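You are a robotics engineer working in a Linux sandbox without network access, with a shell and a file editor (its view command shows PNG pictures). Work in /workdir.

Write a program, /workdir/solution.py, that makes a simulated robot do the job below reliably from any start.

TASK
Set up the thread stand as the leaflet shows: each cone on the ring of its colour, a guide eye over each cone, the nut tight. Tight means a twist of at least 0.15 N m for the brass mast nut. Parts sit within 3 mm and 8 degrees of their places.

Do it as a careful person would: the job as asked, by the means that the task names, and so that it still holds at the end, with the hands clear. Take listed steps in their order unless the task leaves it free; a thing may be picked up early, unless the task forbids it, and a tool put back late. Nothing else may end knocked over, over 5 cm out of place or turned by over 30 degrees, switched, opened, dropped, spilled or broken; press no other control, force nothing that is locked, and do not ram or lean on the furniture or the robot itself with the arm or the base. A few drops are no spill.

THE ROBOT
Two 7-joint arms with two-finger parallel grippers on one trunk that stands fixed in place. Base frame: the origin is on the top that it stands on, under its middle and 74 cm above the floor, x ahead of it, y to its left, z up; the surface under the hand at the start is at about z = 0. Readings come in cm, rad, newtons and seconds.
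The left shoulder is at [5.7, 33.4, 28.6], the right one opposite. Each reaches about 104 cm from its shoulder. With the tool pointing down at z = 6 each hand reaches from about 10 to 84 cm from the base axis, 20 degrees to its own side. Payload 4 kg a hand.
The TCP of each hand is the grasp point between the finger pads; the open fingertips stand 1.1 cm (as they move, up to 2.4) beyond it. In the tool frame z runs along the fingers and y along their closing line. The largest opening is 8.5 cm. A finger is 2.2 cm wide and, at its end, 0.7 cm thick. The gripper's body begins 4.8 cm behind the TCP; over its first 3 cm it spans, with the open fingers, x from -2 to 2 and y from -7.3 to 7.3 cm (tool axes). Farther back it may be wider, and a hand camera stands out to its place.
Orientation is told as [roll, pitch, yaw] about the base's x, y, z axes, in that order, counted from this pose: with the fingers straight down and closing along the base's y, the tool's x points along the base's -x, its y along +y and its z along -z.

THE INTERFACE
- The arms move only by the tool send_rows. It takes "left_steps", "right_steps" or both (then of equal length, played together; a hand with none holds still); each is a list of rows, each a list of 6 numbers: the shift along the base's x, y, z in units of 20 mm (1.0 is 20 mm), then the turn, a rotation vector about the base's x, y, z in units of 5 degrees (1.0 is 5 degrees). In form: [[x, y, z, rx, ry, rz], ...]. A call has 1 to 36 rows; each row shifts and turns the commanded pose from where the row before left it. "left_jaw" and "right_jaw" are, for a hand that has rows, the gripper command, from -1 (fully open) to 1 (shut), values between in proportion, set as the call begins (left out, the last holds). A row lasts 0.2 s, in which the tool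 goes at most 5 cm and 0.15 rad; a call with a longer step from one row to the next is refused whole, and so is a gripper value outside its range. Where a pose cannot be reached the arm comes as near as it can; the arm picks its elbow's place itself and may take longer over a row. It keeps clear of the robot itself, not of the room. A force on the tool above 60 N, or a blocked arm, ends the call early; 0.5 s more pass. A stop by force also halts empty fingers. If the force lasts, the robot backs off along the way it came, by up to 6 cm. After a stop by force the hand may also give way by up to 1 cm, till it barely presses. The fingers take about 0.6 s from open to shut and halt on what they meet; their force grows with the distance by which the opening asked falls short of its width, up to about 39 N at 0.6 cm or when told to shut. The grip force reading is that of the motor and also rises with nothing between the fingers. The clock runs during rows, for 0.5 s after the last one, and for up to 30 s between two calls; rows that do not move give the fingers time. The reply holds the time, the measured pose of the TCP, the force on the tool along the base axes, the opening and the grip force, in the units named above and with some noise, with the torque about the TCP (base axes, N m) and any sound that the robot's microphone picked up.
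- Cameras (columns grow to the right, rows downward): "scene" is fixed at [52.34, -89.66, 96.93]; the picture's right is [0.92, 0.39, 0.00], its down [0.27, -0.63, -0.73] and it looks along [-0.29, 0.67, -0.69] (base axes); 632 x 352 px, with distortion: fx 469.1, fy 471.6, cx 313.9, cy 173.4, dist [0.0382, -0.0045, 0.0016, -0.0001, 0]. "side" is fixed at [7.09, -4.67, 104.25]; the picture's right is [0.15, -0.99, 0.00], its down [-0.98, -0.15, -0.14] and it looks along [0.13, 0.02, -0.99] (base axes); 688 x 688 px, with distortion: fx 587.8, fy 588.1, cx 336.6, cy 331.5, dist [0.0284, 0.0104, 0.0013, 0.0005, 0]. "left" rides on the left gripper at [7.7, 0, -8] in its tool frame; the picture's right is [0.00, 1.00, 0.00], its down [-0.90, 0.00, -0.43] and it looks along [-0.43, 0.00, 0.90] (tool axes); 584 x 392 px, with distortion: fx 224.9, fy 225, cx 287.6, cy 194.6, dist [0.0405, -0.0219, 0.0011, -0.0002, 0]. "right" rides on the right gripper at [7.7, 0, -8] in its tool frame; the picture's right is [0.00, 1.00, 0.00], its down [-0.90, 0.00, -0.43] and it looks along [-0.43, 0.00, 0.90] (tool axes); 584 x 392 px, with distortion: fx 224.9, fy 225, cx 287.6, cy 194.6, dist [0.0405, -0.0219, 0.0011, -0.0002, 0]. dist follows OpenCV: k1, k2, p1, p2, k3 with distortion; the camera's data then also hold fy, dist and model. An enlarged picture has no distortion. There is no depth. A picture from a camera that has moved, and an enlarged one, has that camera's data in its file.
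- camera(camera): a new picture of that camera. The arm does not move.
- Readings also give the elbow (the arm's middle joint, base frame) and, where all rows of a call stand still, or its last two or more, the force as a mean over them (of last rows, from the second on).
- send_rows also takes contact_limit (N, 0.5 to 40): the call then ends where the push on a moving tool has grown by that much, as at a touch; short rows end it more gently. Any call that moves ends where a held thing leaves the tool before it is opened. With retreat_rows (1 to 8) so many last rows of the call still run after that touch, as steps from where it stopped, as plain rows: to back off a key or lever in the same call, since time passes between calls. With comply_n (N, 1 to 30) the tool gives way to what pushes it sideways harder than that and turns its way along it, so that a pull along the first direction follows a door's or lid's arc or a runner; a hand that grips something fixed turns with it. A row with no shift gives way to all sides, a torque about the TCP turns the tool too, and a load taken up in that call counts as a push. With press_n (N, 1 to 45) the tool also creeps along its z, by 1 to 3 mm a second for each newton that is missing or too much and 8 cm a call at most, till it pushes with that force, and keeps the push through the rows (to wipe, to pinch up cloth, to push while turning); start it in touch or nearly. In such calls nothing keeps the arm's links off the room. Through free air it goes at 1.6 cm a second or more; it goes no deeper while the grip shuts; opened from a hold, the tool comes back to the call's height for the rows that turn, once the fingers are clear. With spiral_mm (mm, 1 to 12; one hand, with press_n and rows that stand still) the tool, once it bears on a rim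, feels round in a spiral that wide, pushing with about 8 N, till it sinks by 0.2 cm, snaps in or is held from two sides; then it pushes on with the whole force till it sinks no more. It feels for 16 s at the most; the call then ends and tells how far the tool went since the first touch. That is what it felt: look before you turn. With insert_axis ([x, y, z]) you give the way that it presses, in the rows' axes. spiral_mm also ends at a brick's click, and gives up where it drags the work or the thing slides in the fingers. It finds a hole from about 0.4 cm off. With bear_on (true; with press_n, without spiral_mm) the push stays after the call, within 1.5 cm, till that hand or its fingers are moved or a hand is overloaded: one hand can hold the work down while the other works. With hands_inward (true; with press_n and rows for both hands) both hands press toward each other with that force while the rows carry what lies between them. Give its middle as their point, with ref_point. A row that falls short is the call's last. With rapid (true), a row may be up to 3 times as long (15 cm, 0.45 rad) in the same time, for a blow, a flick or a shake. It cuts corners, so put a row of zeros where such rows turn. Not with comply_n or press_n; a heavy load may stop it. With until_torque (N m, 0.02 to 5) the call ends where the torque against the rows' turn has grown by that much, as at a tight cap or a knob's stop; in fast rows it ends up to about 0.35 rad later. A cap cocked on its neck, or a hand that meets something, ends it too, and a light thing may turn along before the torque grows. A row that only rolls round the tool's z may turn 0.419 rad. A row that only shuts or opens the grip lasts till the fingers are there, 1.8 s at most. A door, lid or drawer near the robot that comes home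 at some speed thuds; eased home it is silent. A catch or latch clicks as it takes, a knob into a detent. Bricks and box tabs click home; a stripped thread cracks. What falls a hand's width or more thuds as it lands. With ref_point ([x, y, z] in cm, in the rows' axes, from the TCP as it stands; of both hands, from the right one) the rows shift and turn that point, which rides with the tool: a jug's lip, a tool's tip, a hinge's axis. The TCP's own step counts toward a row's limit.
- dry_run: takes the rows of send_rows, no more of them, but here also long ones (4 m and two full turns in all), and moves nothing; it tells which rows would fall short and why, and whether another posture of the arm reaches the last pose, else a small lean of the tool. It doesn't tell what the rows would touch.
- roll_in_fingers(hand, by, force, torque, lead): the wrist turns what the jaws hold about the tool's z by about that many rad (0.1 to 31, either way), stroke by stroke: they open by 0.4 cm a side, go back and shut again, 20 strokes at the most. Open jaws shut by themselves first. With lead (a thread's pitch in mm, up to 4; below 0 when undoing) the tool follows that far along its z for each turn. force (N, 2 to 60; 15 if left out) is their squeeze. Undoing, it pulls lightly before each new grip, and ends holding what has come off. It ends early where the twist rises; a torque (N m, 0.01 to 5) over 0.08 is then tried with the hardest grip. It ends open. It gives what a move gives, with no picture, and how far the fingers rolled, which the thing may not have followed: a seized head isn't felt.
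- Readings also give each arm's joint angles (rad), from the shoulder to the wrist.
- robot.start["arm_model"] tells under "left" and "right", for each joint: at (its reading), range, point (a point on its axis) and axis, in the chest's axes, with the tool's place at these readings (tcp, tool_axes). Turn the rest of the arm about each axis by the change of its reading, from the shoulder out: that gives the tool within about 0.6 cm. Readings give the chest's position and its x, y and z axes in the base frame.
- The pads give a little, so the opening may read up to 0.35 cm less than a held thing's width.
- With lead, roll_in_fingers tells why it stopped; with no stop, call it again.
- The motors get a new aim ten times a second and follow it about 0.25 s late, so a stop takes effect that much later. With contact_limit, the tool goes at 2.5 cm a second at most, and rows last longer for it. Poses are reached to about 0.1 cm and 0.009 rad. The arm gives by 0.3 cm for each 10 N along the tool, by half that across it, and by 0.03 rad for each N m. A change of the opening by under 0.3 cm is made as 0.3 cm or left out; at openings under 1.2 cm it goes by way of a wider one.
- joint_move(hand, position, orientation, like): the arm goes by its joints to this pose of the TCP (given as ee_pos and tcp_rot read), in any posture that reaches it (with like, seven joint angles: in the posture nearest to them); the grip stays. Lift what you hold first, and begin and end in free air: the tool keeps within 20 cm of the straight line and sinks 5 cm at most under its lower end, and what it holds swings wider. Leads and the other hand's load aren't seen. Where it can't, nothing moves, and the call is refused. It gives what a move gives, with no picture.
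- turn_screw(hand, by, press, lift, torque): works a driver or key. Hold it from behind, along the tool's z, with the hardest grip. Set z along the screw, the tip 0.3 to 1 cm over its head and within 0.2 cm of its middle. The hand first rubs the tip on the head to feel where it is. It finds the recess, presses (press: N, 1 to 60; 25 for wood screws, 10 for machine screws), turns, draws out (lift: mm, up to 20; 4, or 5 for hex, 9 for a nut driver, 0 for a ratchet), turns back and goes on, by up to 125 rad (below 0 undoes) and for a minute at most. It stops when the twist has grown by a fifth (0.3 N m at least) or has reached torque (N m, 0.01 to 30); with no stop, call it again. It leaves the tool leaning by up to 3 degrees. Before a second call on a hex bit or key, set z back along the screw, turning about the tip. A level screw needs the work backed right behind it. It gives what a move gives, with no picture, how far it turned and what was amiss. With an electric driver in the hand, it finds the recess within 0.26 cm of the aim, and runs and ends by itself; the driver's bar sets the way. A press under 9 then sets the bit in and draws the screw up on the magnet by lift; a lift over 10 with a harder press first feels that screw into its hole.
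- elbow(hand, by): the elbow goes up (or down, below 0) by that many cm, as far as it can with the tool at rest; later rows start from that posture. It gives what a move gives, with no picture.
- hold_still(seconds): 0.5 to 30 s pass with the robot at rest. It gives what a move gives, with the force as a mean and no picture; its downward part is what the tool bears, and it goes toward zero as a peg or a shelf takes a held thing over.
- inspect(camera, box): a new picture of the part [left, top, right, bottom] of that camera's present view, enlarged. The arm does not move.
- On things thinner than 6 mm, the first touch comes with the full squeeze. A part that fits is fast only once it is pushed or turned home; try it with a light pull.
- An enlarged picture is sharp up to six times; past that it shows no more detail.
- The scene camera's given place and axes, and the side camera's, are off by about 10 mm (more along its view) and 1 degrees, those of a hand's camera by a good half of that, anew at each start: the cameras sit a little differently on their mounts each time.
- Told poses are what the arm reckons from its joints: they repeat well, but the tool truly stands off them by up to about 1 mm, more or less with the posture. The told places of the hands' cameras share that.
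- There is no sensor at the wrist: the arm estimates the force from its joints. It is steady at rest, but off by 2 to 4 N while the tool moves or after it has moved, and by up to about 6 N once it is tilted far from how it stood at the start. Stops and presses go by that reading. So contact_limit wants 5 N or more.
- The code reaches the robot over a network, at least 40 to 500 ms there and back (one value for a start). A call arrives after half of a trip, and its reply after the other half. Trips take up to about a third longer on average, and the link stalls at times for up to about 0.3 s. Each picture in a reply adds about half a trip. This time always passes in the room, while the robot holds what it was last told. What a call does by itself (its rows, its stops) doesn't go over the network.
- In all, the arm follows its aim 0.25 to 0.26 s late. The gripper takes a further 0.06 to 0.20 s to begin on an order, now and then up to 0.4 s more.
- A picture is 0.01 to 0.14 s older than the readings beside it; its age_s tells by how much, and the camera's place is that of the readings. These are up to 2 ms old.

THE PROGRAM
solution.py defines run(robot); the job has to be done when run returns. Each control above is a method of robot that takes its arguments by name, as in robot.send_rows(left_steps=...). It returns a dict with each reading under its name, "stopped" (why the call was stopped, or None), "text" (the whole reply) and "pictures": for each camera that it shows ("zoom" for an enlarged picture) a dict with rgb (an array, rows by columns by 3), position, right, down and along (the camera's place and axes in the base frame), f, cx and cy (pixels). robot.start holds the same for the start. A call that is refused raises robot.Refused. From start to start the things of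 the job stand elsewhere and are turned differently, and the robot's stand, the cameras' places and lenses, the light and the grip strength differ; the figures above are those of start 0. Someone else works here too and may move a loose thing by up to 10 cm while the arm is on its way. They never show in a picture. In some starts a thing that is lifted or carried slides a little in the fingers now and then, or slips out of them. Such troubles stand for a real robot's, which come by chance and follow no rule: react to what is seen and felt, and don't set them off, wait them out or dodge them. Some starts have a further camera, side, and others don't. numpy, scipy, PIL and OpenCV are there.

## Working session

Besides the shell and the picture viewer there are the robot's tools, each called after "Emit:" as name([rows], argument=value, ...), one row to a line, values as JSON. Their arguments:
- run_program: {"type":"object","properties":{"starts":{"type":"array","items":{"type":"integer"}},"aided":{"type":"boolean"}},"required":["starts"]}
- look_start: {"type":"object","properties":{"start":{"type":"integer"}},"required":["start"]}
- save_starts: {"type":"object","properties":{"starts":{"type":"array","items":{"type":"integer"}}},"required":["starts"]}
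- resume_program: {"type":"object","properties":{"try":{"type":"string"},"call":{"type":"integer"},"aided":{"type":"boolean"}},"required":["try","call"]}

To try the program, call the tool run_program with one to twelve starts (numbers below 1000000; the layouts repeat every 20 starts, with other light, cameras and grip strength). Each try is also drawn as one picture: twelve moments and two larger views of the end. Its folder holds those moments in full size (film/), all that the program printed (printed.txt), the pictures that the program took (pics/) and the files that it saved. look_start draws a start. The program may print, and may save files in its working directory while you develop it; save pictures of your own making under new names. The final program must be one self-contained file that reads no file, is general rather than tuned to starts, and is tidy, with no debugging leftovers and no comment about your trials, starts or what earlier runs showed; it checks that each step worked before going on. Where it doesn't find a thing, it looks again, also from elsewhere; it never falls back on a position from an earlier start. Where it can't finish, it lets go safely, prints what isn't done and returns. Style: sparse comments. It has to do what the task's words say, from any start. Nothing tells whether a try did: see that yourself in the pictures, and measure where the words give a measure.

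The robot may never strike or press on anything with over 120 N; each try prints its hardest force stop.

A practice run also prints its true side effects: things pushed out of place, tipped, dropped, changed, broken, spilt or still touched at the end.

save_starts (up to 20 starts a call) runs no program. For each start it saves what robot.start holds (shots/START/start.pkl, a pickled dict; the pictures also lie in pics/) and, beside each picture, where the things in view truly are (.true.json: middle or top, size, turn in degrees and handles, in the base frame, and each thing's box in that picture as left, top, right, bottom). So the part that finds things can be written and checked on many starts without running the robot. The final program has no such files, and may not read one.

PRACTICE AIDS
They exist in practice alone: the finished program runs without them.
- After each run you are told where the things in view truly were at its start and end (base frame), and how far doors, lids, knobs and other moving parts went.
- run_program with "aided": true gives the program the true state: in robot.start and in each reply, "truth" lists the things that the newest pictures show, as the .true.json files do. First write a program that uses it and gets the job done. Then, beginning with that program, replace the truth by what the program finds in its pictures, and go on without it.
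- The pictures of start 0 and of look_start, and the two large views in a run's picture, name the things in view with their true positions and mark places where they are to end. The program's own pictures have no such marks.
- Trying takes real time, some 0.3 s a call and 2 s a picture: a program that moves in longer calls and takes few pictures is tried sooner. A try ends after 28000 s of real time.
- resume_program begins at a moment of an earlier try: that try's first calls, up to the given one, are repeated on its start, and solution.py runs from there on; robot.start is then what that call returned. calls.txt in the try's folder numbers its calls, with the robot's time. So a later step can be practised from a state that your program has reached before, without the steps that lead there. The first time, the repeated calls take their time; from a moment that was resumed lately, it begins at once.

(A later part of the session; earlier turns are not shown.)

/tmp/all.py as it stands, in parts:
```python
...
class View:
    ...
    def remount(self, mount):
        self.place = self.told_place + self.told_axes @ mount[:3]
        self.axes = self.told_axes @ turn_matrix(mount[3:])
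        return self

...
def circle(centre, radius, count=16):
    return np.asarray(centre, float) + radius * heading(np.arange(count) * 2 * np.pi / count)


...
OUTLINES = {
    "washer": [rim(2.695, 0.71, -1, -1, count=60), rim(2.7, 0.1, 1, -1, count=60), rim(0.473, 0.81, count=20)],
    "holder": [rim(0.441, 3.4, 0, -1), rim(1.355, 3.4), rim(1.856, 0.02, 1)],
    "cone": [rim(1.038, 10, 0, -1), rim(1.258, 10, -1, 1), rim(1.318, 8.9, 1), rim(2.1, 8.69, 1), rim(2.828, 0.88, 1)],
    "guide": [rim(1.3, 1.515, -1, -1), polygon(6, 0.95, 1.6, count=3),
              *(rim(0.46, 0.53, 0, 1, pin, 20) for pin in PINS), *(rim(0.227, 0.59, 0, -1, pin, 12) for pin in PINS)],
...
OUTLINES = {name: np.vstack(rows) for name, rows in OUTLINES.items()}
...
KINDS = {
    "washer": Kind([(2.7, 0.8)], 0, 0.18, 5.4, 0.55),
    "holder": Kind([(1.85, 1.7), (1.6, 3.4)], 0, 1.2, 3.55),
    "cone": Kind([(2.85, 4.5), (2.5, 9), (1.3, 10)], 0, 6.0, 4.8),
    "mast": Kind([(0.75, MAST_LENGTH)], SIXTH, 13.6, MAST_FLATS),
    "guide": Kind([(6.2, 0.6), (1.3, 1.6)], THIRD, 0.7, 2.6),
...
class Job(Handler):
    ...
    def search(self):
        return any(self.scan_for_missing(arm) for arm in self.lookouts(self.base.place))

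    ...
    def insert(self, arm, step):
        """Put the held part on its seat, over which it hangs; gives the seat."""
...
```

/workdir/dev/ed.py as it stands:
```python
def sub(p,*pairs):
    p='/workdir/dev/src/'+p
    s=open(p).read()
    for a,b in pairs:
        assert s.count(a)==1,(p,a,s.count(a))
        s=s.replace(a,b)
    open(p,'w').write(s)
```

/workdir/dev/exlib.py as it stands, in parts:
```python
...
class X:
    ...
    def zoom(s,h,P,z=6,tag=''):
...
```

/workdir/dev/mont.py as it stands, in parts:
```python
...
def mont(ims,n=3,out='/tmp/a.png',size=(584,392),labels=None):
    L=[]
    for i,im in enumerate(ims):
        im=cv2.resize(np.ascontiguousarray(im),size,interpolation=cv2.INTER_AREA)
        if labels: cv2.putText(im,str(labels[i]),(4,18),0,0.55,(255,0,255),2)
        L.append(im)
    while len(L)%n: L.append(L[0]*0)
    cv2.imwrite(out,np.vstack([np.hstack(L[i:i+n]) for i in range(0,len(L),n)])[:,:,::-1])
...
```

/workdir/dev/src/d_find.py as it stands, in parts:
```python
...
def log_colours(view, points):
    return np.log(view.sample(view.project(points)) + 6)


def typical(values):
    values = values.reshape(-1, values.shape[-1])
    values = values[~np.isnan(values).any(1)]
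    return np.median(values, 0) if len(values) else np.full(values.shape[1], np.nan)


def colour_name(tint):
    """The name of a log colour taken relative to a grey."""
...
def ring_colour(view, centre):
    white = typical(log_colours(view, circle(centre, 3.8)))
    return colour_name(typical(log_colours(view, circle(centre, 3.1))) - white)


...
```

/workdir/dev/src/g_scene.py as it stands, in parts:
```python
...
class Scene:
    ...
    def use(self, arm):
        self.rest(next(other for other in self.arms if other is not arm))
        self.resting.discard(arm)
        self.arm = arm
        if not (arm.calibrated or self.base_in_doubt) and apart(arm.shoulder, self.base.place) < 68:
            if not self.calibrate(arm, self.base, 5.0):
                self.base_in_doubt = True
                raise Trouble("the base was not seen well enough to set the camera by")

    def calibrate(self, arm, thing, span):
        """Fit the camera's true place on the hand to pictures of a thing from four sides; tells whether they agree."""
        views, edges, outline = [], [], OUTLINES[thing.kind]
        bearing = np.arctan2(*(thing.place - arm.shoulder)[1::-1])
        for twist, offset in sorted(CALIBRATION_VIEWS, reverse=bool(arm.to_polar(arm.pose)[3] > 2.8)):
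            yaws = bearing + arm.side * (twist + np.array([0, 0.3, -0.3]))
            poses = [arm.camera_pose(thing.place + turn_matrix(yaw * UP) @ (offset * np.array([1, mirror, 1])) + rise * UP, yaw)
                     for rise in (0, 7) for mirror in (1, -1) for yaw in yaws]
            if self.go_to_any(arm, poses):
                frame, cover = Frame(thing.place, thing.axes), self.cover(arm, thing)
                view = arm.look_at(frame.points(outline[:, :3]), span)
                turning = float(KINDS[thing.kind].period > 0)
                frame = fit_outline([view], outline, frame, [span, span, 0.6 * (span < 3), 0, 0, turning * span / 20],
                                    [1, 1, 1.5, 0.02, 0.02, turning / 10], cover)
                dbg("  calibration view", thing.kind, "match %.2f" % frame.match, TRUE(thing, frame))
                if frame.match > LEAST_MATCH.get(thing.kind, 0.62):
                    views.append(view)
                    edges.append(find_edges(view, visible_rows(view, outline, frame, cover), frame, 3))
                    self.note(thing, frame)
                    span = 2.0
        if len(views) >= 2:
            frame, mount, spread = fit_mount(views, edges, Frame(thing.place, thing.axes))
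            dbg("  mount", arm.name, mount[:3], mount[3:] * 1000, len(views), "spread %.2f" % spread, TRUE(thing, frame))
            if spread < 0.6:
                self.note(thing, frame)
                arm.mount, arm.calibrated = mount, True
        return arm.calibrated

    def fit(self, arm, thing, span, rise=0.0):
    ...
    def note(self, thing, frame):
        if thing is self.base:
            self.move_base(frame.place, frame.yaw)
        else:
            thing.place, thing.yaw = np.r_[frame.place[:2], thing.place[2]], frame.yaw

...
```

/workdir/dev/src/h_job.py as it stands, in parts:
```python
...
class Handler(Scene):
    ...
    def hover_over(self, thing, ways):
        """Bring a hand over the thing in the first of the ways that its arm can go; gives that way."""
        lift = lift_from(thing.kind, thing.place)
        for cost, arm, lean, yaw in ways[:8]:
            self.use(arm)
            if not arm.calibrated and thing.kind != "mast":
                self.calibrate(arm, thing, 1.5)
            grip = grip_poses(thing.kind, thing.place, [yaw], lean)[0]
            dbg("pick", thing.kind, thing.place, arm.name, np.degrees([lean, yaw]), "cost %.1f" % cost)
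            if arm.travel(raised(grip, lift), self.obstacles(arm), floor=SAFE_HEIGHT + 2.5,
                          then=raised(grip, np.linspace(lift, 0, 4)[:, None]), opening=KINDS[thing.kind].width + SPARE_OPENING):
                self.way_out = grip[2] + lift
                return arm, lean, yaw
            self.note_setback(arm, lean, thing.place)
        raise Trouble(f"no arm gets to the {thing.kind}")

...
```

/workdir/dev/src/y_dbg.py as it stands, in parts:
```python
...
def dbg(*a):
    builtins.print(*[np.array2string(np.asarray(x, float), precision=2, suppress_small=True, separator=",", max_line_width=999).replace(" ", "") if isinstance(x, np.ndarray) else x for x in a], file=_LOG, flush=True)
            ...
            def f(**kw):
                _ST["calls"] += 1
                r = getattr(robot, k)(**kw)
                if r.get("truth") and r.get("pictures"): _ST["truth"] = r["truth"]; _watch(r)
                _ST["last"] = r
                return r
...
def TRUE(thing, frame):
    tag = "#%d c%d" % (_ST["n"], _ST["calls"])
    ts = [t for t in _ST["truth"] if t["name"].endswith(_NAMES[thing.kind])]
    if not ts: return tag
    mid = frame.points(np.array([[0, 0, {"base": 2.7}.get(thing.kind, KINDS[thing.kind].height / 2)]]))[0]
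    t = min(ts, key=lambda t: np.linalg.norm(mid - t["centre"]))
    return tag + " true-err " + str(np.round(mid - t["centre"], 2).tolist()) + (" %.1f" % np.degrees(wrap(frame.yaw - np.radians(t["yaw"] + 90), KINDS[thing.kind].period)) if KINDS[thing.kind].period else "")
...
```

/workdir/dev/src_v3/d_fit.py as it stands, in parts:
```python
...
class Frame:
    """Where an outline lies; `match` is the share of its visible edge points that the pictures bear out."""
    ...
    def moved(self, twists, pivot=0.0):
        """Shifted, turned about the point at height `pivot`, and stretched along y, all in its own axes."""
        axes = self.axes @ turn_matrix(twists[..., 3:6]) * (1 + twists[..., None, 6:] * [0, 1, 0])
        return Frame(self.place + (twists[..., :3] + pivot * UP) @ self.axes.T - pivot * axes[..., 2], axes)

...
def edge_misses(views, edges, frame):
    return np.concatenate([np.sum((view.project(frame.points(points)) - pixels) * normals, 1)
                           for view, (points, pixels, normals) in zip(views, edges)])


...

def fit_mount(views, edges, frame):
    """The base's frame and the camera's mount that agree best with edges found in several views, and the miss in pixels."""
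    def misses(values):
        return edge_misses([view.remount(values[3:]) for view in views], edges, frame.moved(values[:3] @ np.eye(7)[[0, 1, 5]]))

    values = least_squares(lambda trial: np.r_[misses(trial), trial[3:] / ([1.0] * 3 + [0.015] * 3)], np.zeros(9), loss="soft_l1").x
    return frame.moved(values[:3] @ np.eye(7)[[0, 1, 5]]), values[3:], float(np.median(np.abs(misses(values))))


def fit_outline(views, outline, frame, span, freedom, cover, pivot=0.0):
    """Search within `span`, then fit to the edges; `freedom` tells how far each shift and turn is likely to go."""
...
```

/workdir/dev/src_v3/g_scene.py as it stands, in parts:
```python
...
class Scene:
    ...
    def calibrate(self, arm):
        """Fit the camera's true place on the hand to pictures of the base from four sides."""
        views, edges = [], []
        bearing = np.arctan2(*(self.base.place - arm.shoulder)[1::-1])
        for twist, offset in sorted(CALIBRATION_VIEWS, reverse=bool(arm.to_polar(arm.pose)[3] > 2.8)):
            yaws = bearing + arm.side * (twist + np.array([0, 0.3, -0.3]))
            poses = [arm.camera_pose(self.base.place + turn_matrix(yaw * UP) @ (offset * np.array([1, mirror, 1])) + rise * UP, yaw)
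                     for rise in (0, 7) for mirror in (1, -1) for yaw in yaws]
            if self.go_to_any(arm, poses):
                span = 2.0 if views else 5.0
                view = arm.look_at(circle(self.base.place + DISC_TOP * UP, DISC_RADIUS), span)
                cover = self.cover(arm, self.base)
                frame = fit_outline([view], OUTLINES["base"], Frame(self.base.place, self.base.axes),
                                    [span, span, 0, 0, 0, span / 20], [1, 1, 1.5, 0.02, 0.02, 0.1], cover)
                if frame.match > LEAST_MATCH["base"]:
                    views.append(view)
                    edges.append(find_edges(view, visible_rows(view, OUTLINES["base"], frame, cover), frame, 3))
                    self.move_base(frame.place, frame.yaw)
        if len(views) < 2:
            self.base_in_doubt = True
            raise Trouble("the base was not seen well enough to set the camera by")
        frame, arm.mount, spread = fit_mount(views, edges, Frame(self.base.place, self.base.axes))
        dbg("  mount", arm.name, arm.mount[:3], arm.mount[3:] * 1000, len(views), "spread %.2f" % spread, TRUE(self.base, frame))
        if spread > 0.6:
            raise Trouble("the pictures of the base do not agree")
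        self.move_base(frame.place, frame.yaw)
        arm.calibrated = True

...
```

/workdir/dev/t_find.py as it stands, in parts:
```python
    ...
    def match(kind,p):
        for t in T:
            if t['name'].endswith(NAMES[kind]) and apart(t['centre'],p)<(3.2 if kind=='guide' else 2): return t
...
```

View /tmp/b.png

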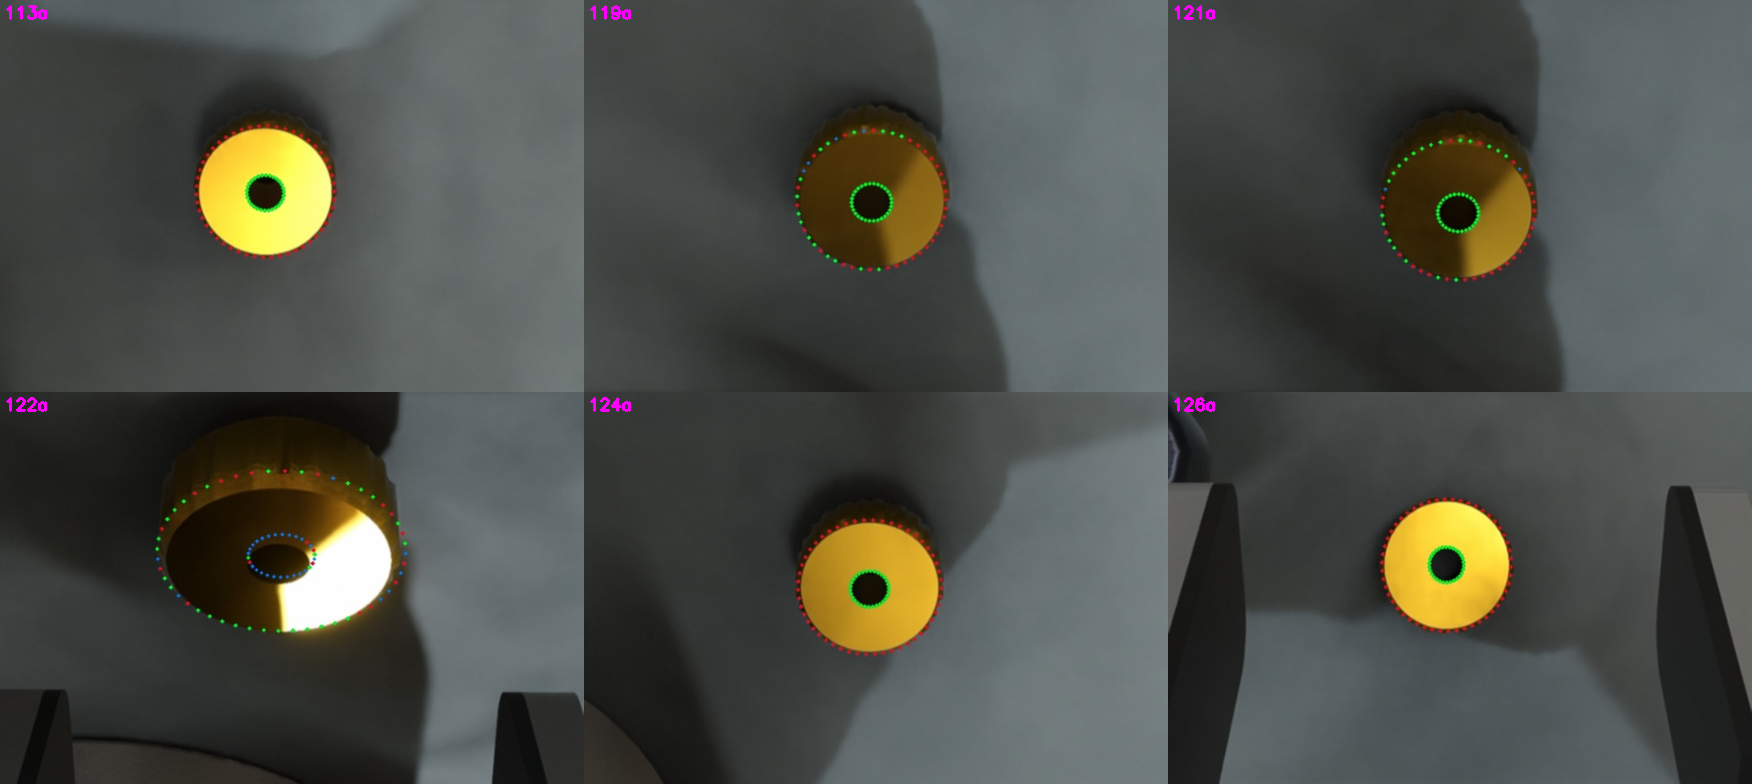

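View /tmp/a.png

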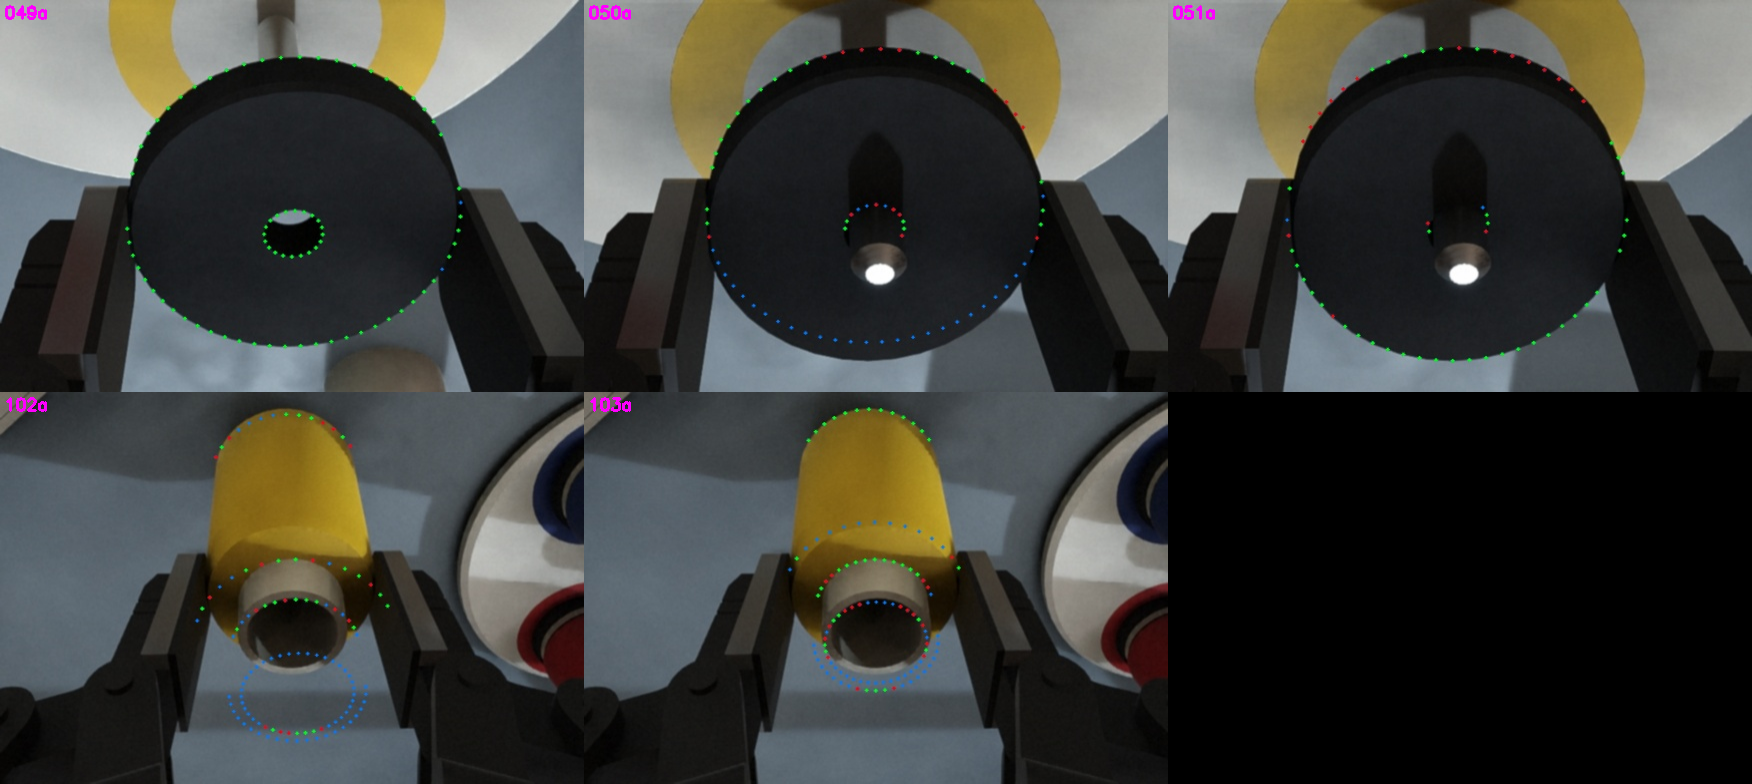

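```bash
cd /workdir; grep -n "inspect" runs/018_start253/calls.txt | sed -n 4,7p | cut -c1-150; ls runs/018_start253/pics | head -30; grep -n "inspect" runs/018_start241/calls.txt | sed -n 4,7p | cut -c1-150; cat dev/mont.py | head -20
```

```text
18:18 23.4 s inspect
19:19 24.1 s inspect
23:23 26.4 s inspect
24:24 26.8 s inspect
000_left.json
000_left.png
000_right.json
000_right.png
000_scene.json
000_scene.png
000_side.json
000_side.png
001_scene.json
001_scene.png
002_right.json
002_right.png
003_left.json
003_left.png
004_side.json
004_side.png
010_zoom.json
010_zoom.png
014_zoom.json
014_zoom.png
017_zoom.json
017_zoom.png
021_zoom.json
021_zoom.png
022_zoom.json
022_zoom.png
025_left.json
025_left.png
026_zoom.json
026_zoom.png
18:18 26.0 s inspect
19:19 26.7 s inspect
23:23 29.6 s inspect
24:24 30.2 s inspect
import sys,pickle,numpy as np,cv2
def mont(ims,n=3,out='/tmp/a.png',size=(584,392),labels=None):
    L=[]
    for i,im in enumerate(ims):
        im=cv2.resize(np.ascontiguousarray(im),size,interpolation=cv2.INTER_AREA)
        if labels: cv2.putText(im,str(labels[i]),(4,18),0,0.55,(255,0,255),2)
        L.append(im)
    while len(L)%n: L.append(L[0]*0)
    cv2.imwrite(out,np.vstack([np.hstack(L[i:i+n]) for i in range(0,len(L),n)])[:,:,::-1])
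if __name__=='__main__':
    log=pickle.load(open(sys.argv[1],'rb')); idx=[int(a) for a in sys.argv[2:]] or range(len(log))
    mont([log[i]['rgb'] for i in idx],labels=['%d %s'%(i,log[i]['tag']) for i in idx])
```

```bash
cd /workdir; ls runs/018_start241/pics | sed -n 17,34p | tr '\n' ' '; python3 - <<'E'
import sys; sys.path.insert(0,'dev')
from mont import mont; import cv2,glob
a=sorted(glob.glob('runs/018_start253/pics/*zoom.png'))[4:7]; b=sorted(glob.glob('runs/018_start241/pics/*zoom.png'))[4:7]
mont([cv2.imread(f)[:,:,::-1] for f in a+b],labels=[f[-12:] for f in a+b])
E
```

```text
010_zoom.json 010_zoom.png 014_zoom.json 014_zoom.png 017_zoom.json 017_zoom.png 021_zoom.json 021_zoom.png 022_zoom.json 022_zoom.png 026_right.json 026_right.png 027_zoom.json 027_zoom.png 028_zoom.json 028_zoom.png 032_zoom.json 032_zoom.png 
```

View /tmp/a.png

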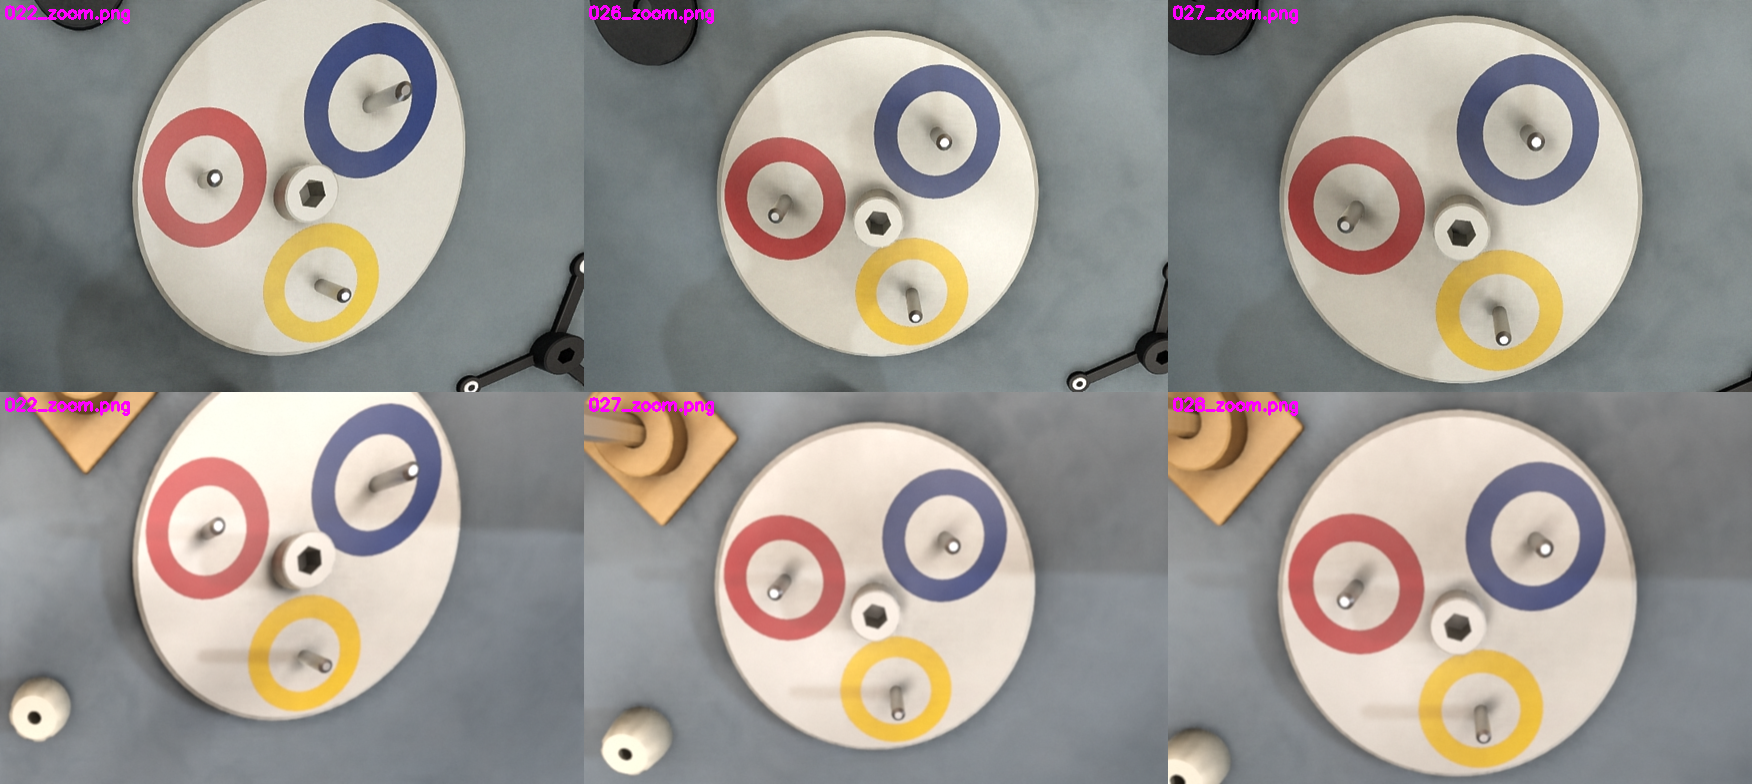

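```bash
cd /workdir/dev; python3 - <<'E'
from ed import sub
sub('d_find.py',
("""    return colour_name(typical(log_colours(view, circle(centre, 3.1))) - white)
""","""    red, green, blue = typical(log_colours(view, circle(centre, 3.1))) - white
    leads = {"red": red - green, "yellow": green - blue, "blue": blue - green}
    return max(leads, key=leads.get)
"""))
sub('d_fit.py',
('''def fit_mount(views, edges, frame):
    """The base's frame and the camera's mount that agree best with edges found in several views, and the miss in pixels."""
    def misses(values):
        return edge_misses([view.remount(values[3:]) for view in views], edges, frame.moved(values[:3] @ np.eye(7)[[0, 1, 5]]))

    values = least_squares(lambda trial: np.r_[misses(trial), trial[3:] / ([1.0] * 3 + [0.015] * 3)], np.zeros(9), loss="soft_l1").x
    return frame.moved(values[:3] @ np.eye(7)[[0, 1, 5]]), values[3:], float(np.median(np.abs(misses(values))))
''','''def fit_mount(views, edges, frame, turn_freedom):
    """A thing's frame and the camera's mount that agree best with its edges in several views, and the miss in pixels."""
    def unpack(shares):
        return frame.moved(np.r_[shares[:2], 0, 0, 0, turn_freedom * shares[2], 0]), shares[3:] * np.repeat([1.0, 0.015], 3)

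    def misses(fitted, mount):
        return edge_misses([view.remount(mount) for view in views], edges, fitted)

    best = unpack(least_squares(lambda shares: np.r_[misses(*unpack(shares)), shares], np.zeros(9), loss="soft_l1").x)
    return *best, float(np.median(np.abs(misses(*best))))
'''))
sub('g_scene.py',
("""            if not self.calibrate(arm, self.base, 5.0):
                self.base_in_doubt = True
""","""            arm.calibrated = self.calibrate(arm, self.base, 5.0)
            if not arm.calibrated:
                self.base_in_doubt = True
"""),
("""        views, edges, outline = [], [], OUTLINES[thing.kind]
""","""        views, edges, outline = [], [], OUTLINES[thing.kind]
        turning = 0.1 * (KINDS[thing.kind].period > 0)
"""),
("""                turning = float(KINDS[thing.kind].period > 0)
                frame = fit_outline([view], outline, frame, [span, span, 0.6 * (span < 3), 0, 0, turning * span / 20],
                                    [1, 1, 1.5, 0.02, 0.02, turning / 10], cover)
""","""                frame = fit_outline([view], outline, frame, [span, span, 0.6 * (span < 3), 0, 0, turning * span / 2],
                                    [1, 1, 1.5, 0.02, 0.02, turning], cover)
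"""),
("""        if len(views) >= 2:
            frame, mount, spread = fit_mount(views, edges, Frame(thing.place, thing.axes))
            dbg("  mount", arm.name, mount[:3], mount[3:] * 1000, len(views), "spread %.2f" % spread, TRUE(thing, frame))
            if spread < 0.6:
                self.note(thing, frame)
                arm.mount, arm.calibrated = mount, True
        return arm.calibrated
""","""        if len(views) < 2:
            return False
        frame, mount, spread = fit_mount(views, edges, Frame(thing.place, thing.axes), turning)
        dbg("  mount", arm.name, mount[:3], mount[3:] * 1000, len(views), "spread %.2f" % spread, TRUE(thing, frame))
        if spread < 0.6:
            self.note(thing, frame)
            arm.mount = mount
        return spread < 0.6
"""))
sub('h_job.py',("""if not arm.calibrated and thing.kind != "mast":""","""if not arm.mount.any() and thing.kind != "mast":"""))
E
python3 build.py; cd ..; sed -n 420,470p runs/018_start226/dbg.txt | grep -v "move" | cut -c1-200; grep -h "^pick nut" runs/01[4-8]_*6/dbg.txt
```

```text
1785 lines
STEP nut 617.8 c477 real 599
pick nut [33.68,64.49,0.] left [0.,255.] cost 0.9
TRUTH new place brass mast nut [33.7,64.4,0.7] tilt 0 yaw 39.0 c480
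  fit nut  [33.8,64.44,0.] yaw 0.000 match 1.00 #132 c480 true-err [0.1, 0.04, 0.03]
  fit nut  [33.76,64.46,0.] yaw 0.000 match 1.00 #133 c483 true-err [0.06, 0.06, 0.03]
  gripped 2.56 27.9
  hold nut [-0.03,0.06,0.02] [1.94,1.53,-0.] sq 2.60 match 1.00 #134 c487 true-err [0.11, 0.05, -0.02]
    let down [4.5,5.5,8.5,11.5,14.5,17.5,20.5,20.5,22.5,24.11,24.11]
  fit guide  [26.41,42.79,17.31] yaw -0.135 match 0.95 #135 c492 true-err [0.61, -1.21, -0.09] 0.3
  hold nut [0.04,-0.01,-0.01] [-2.9,-0.7,-0.] sq 2.60 match 1.00 #136 c493 true-err [0.02, 0.06, 0.04]
  hold nut [-0.03,-0.,0.03] [0.01,-1.67,0.] sq 2.60 match 0.99 #137 c496 true-err [0.02, 0.02, -0.02]
  inserted: short -0.03 F [0.1,1.1,-0.3]
STEP screw down 643.0 c498 real 623
  roll [26.42,42.71,22.01] [0.,-0.,0.92] fingers rolled: 15.708; strokes: 6
  peek rolled #138 c500 [('d base', [26.3, 42.7, 2.7], -97.0), ('d mast', [26.3, 42.7, 10.7], -37.0), (' guide', [25.8, 44.0, 18.2], 24.0), ('st nut', [26.3, 42.7, 20.1], -147.0)]
  roll [26.36,42.68,21.73] [-0.01,-0.01,0.92] fingers rolled: 15.708; strokes: 6
  peek rolled #139 c502 [('d base', [26.3, 42.7, 2.7], -97.0), ('d mast', [26.3, 42.7, 10.7], -37.0), (' guide', [25.8, 44.0, 18.2], 23.0), ('st nut', [26.3, 42.7, 19.8], 47.0)]
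  roll [26.36,42.73,21.54] [0.,0.01,-2.18] fingers rolled: 7.243; strokes: 5; stopped: the twist at the wrist rose to the torque asked for
  peek rolled #140 c504 [('d base', [26.3, 42.7, 2.7], -97.0), ('d mast', [26.3, 42.7, 10.7], -42.0), (' guide', [25.9, 44.0, 18.2], 19.0), ('st nut', [26.3, 42.7, 19.7], 0.0)]
STEP confirm nut 829.4 c505 real 1186
  fit nut  [26.42,42.77,19.01] yaw -0.135 match 0.89 #141 c506 true-err [0.12, 0.07, 0.04]
STEP square up 829.4 c506 real 1186
  fit guide  [26.37,42.75,17.37] yaw -0.197 match 1.00 #142 c509 true-err [0.47, -1.25, -0.03] -0.3
  guide is off by -3.8 deg
pick guide [26.37,42.75,17.31] left [0.,221.23] cost 0.0
STEP square up 841.7 c516 real 1206
pick nut [22.18,-5.37,0.] left [0.,127.5] cost 1.0
pick nut [10.77,10.18,0.] right [0.,277.5] cost 1.7
pick nut [29.26,21.,0.] left [0.,180.] cost 3.1
pick nut [11.37,10.2,0.] right [0.,277.5] cost 1.9
pick nut [10.88,10.2,0.] left [-8.,112.5] cost 3.0
pick nut [10.25,4.16,0.] right [-15.,210.] cost 6.4
pick nut [10.36,4.16,0.] right [-22.,217.5] cost 5.8
pick nut [10.35,4.17,0.] right [-8.,255.] cost 7.1
pick nut [10.38,4.2,0.] right [36.,322.5] cost 7.3
pick nut [10.39,4.19,0.] left [-15.,165.] cost 7.3
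pick nut [33.68,64.49,0.] left [0.,255.] cost 0.9
pick nut [22.15,-5.32,0.] left [0.,127.5] cost 1.0
pick nut [10.89,10.,0.] right [0.,277.5] cost 2.0
pick nut [38.03,8.2,0.] left [0.,165.] cost 2.3
pick nut [22.14,-5.4,0.] left [0.,127.5] cost 1.0
```

View /workdir/runs/018_start226/film.png

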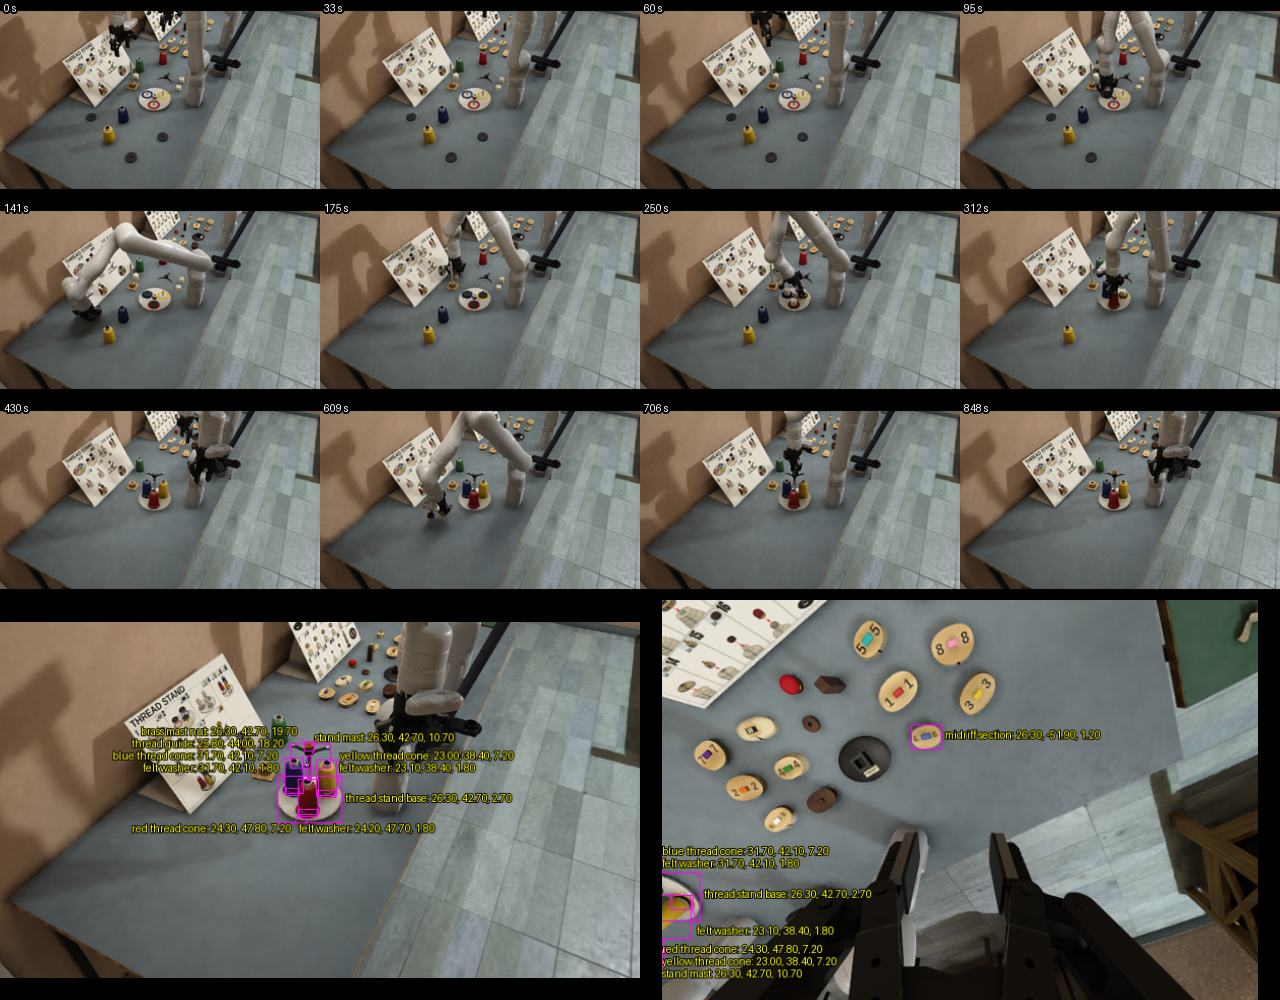

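```bash
cd /workdir; python3 - <<'E'
import glob,re,collections,numpy as np
tot=collections.Counter()
for f in sorted(glob.glob('runs/01[4-8]_*/dbg.txt')):
    ev=[];kind=None;o0=None
    for l in open(f):
        if l.startswith('pick'): kind=l.split()[1]; lean=re.search(r'(left|right) \[([-\d.]+)',l).group(2)
        if 'gripped' in l: o0=float(l.split()[1]); F=float(l.split()[2]); tot[kind]+=1; seen=False
        m=re.match(r'  hold (\w+) \[([^\]]*)\] \[([^\]]*)\].*match ([\d.]+).*true-err \[([^\]]*)\]',l)
        if m and not seen:
            d=np.array(m.group(2).split(','),float); t=np.array(m.group(3).split(','),float); e=np.array(m.group(5).split(','),float)
            dz=d[2]-e[2]
            if 0.25<abs(dz)<3 and kind not in('guide',) or (float(m.group(4))>0.7 and abs(t[1])>60): ev.append('slide %s dz %.1f tilt %.0f lean %s F %.0f'%(kind,dz,t[1],lean,F)); seen=True
        if l.startswith('DROP'): ev.append('DROP %s lean %s F %.0f'%(kind,lean,F))
    if ev: print(f.split('/')[1],'; '.join(ev))
print(tot)
E
```

```text
014_start13 slide washer dz 0.1 tilt -410 lean -30. F 4
014_start14 slide washer dz 0.2 tilt -186 lean 0. F 4; slide cone dz -0.3 tilt -1 lean 0. F 26; DROP cone lean 8. F 27
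014_start4 DROP washer lean 0. F 2
014_start6 slide holder dz -0.8 tilt 21 lean 15. F 29; slide holder dz -0.7 tilt -7 lean 44. F 33; DROP cone lean 0. F 31
014_start7 DROP washer lean 0. F 0; slide washer dz 0.3 tilt -3 lean 0. F 3
014_start9 slide washer dz -0.1 tilt -104 lean 0. F 4; DROP washer lean 0. F 4
015_start0 slide washer dz -1.1 tilt 6 lean 0. F 30; slide washer dz -2.2 tilt 0 lean 0. F 13; slide washer dz -2.3 tilt 0 lean 8. F 16; DROP washer lean 8. F 32
015_start5 slide washer dz 0.1 tilt -115 lean 0. F 4
016_start202 DROP washer lean 0. F 2; slide holder dz -0.4 tilt 7 lean 0. F 35; slide holder dz -0.3 tilt 7 lean 0. F 31; DROP cone lean 0. F 32
016_start204 slide washer dz -2.9 tilt 0 lean 0. F 8; DROP washer lean 0. F 8
016_start205 DROP washer lean 0. F 3; DROP washer lean -8. F 3; DROP cone lean 0. F 27
016_start211 DROP washer lean -8. F 3
016_start214 DROP cone lean 0. F 28; slide cone dz -0.3 tilt 1 lean 0. F 31; DROP guide lean -30. F 32
016_start215 slide holder dz -1.6 tilt -1 lean 44. F 17
016_start218 slide holder dz -0.3 tilt 2 lean 0. F 37; DROP cone lean 0. F 39; slide cone dz -2.2 tilt 42 lean 0. F 34
016_start219 DROP washer lean 0. F 6; DROP guide lean -15. F 32; DROP guide lean -22. F 34
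017_start220 slide washer dz 0.0 tilt -179 lean -15. F 3
017_start223 DROP washer lean 0. F 4; slide washer dz 0.8 tilt 9 lean -8. F 4
017_start225 slide washer dz 0.2 tilt -195 lean 0. F 4
017_start229 DROP washer lean 0. F 15; slide washer dz 0.1 tilt -201 lean 0. F 4
017_start236 slide washer dz -2.2 tilt 0 lean -15. F 6; DROP washer lean -15. F 6; slide washer dz 0.2 tilt -292 lean -30. F 2; slide washer dz 0.0 tilt -214 lean -30. F 3; DROP holder lean 0. F 21
018_start223 slide washer dz 0.0 tilt -240 lean -8. F 3; DROP washer lean -8. F 3; slide cone dz -1.9 tilt -10 lean 0. F 20
018_start236 slide cone dz -0.6 tilt 6 lean 0. F 23
018_start241 slide washer dz -1.1 tilt -0 lean 8. F 3; DROP cone lean 0. F 27; DROP cone lean 0. F 25
018_start243 slide washer dz 0.0 tilt -105 lean -8. F 4
018_start256 slide washer dz -0.0 tilt -81 lean 44. F 3
Counter({'washer': 141, 'cone': 122, 'holder': 114, 'guide': 47, 'mast': 38, 'nut': 38})
```

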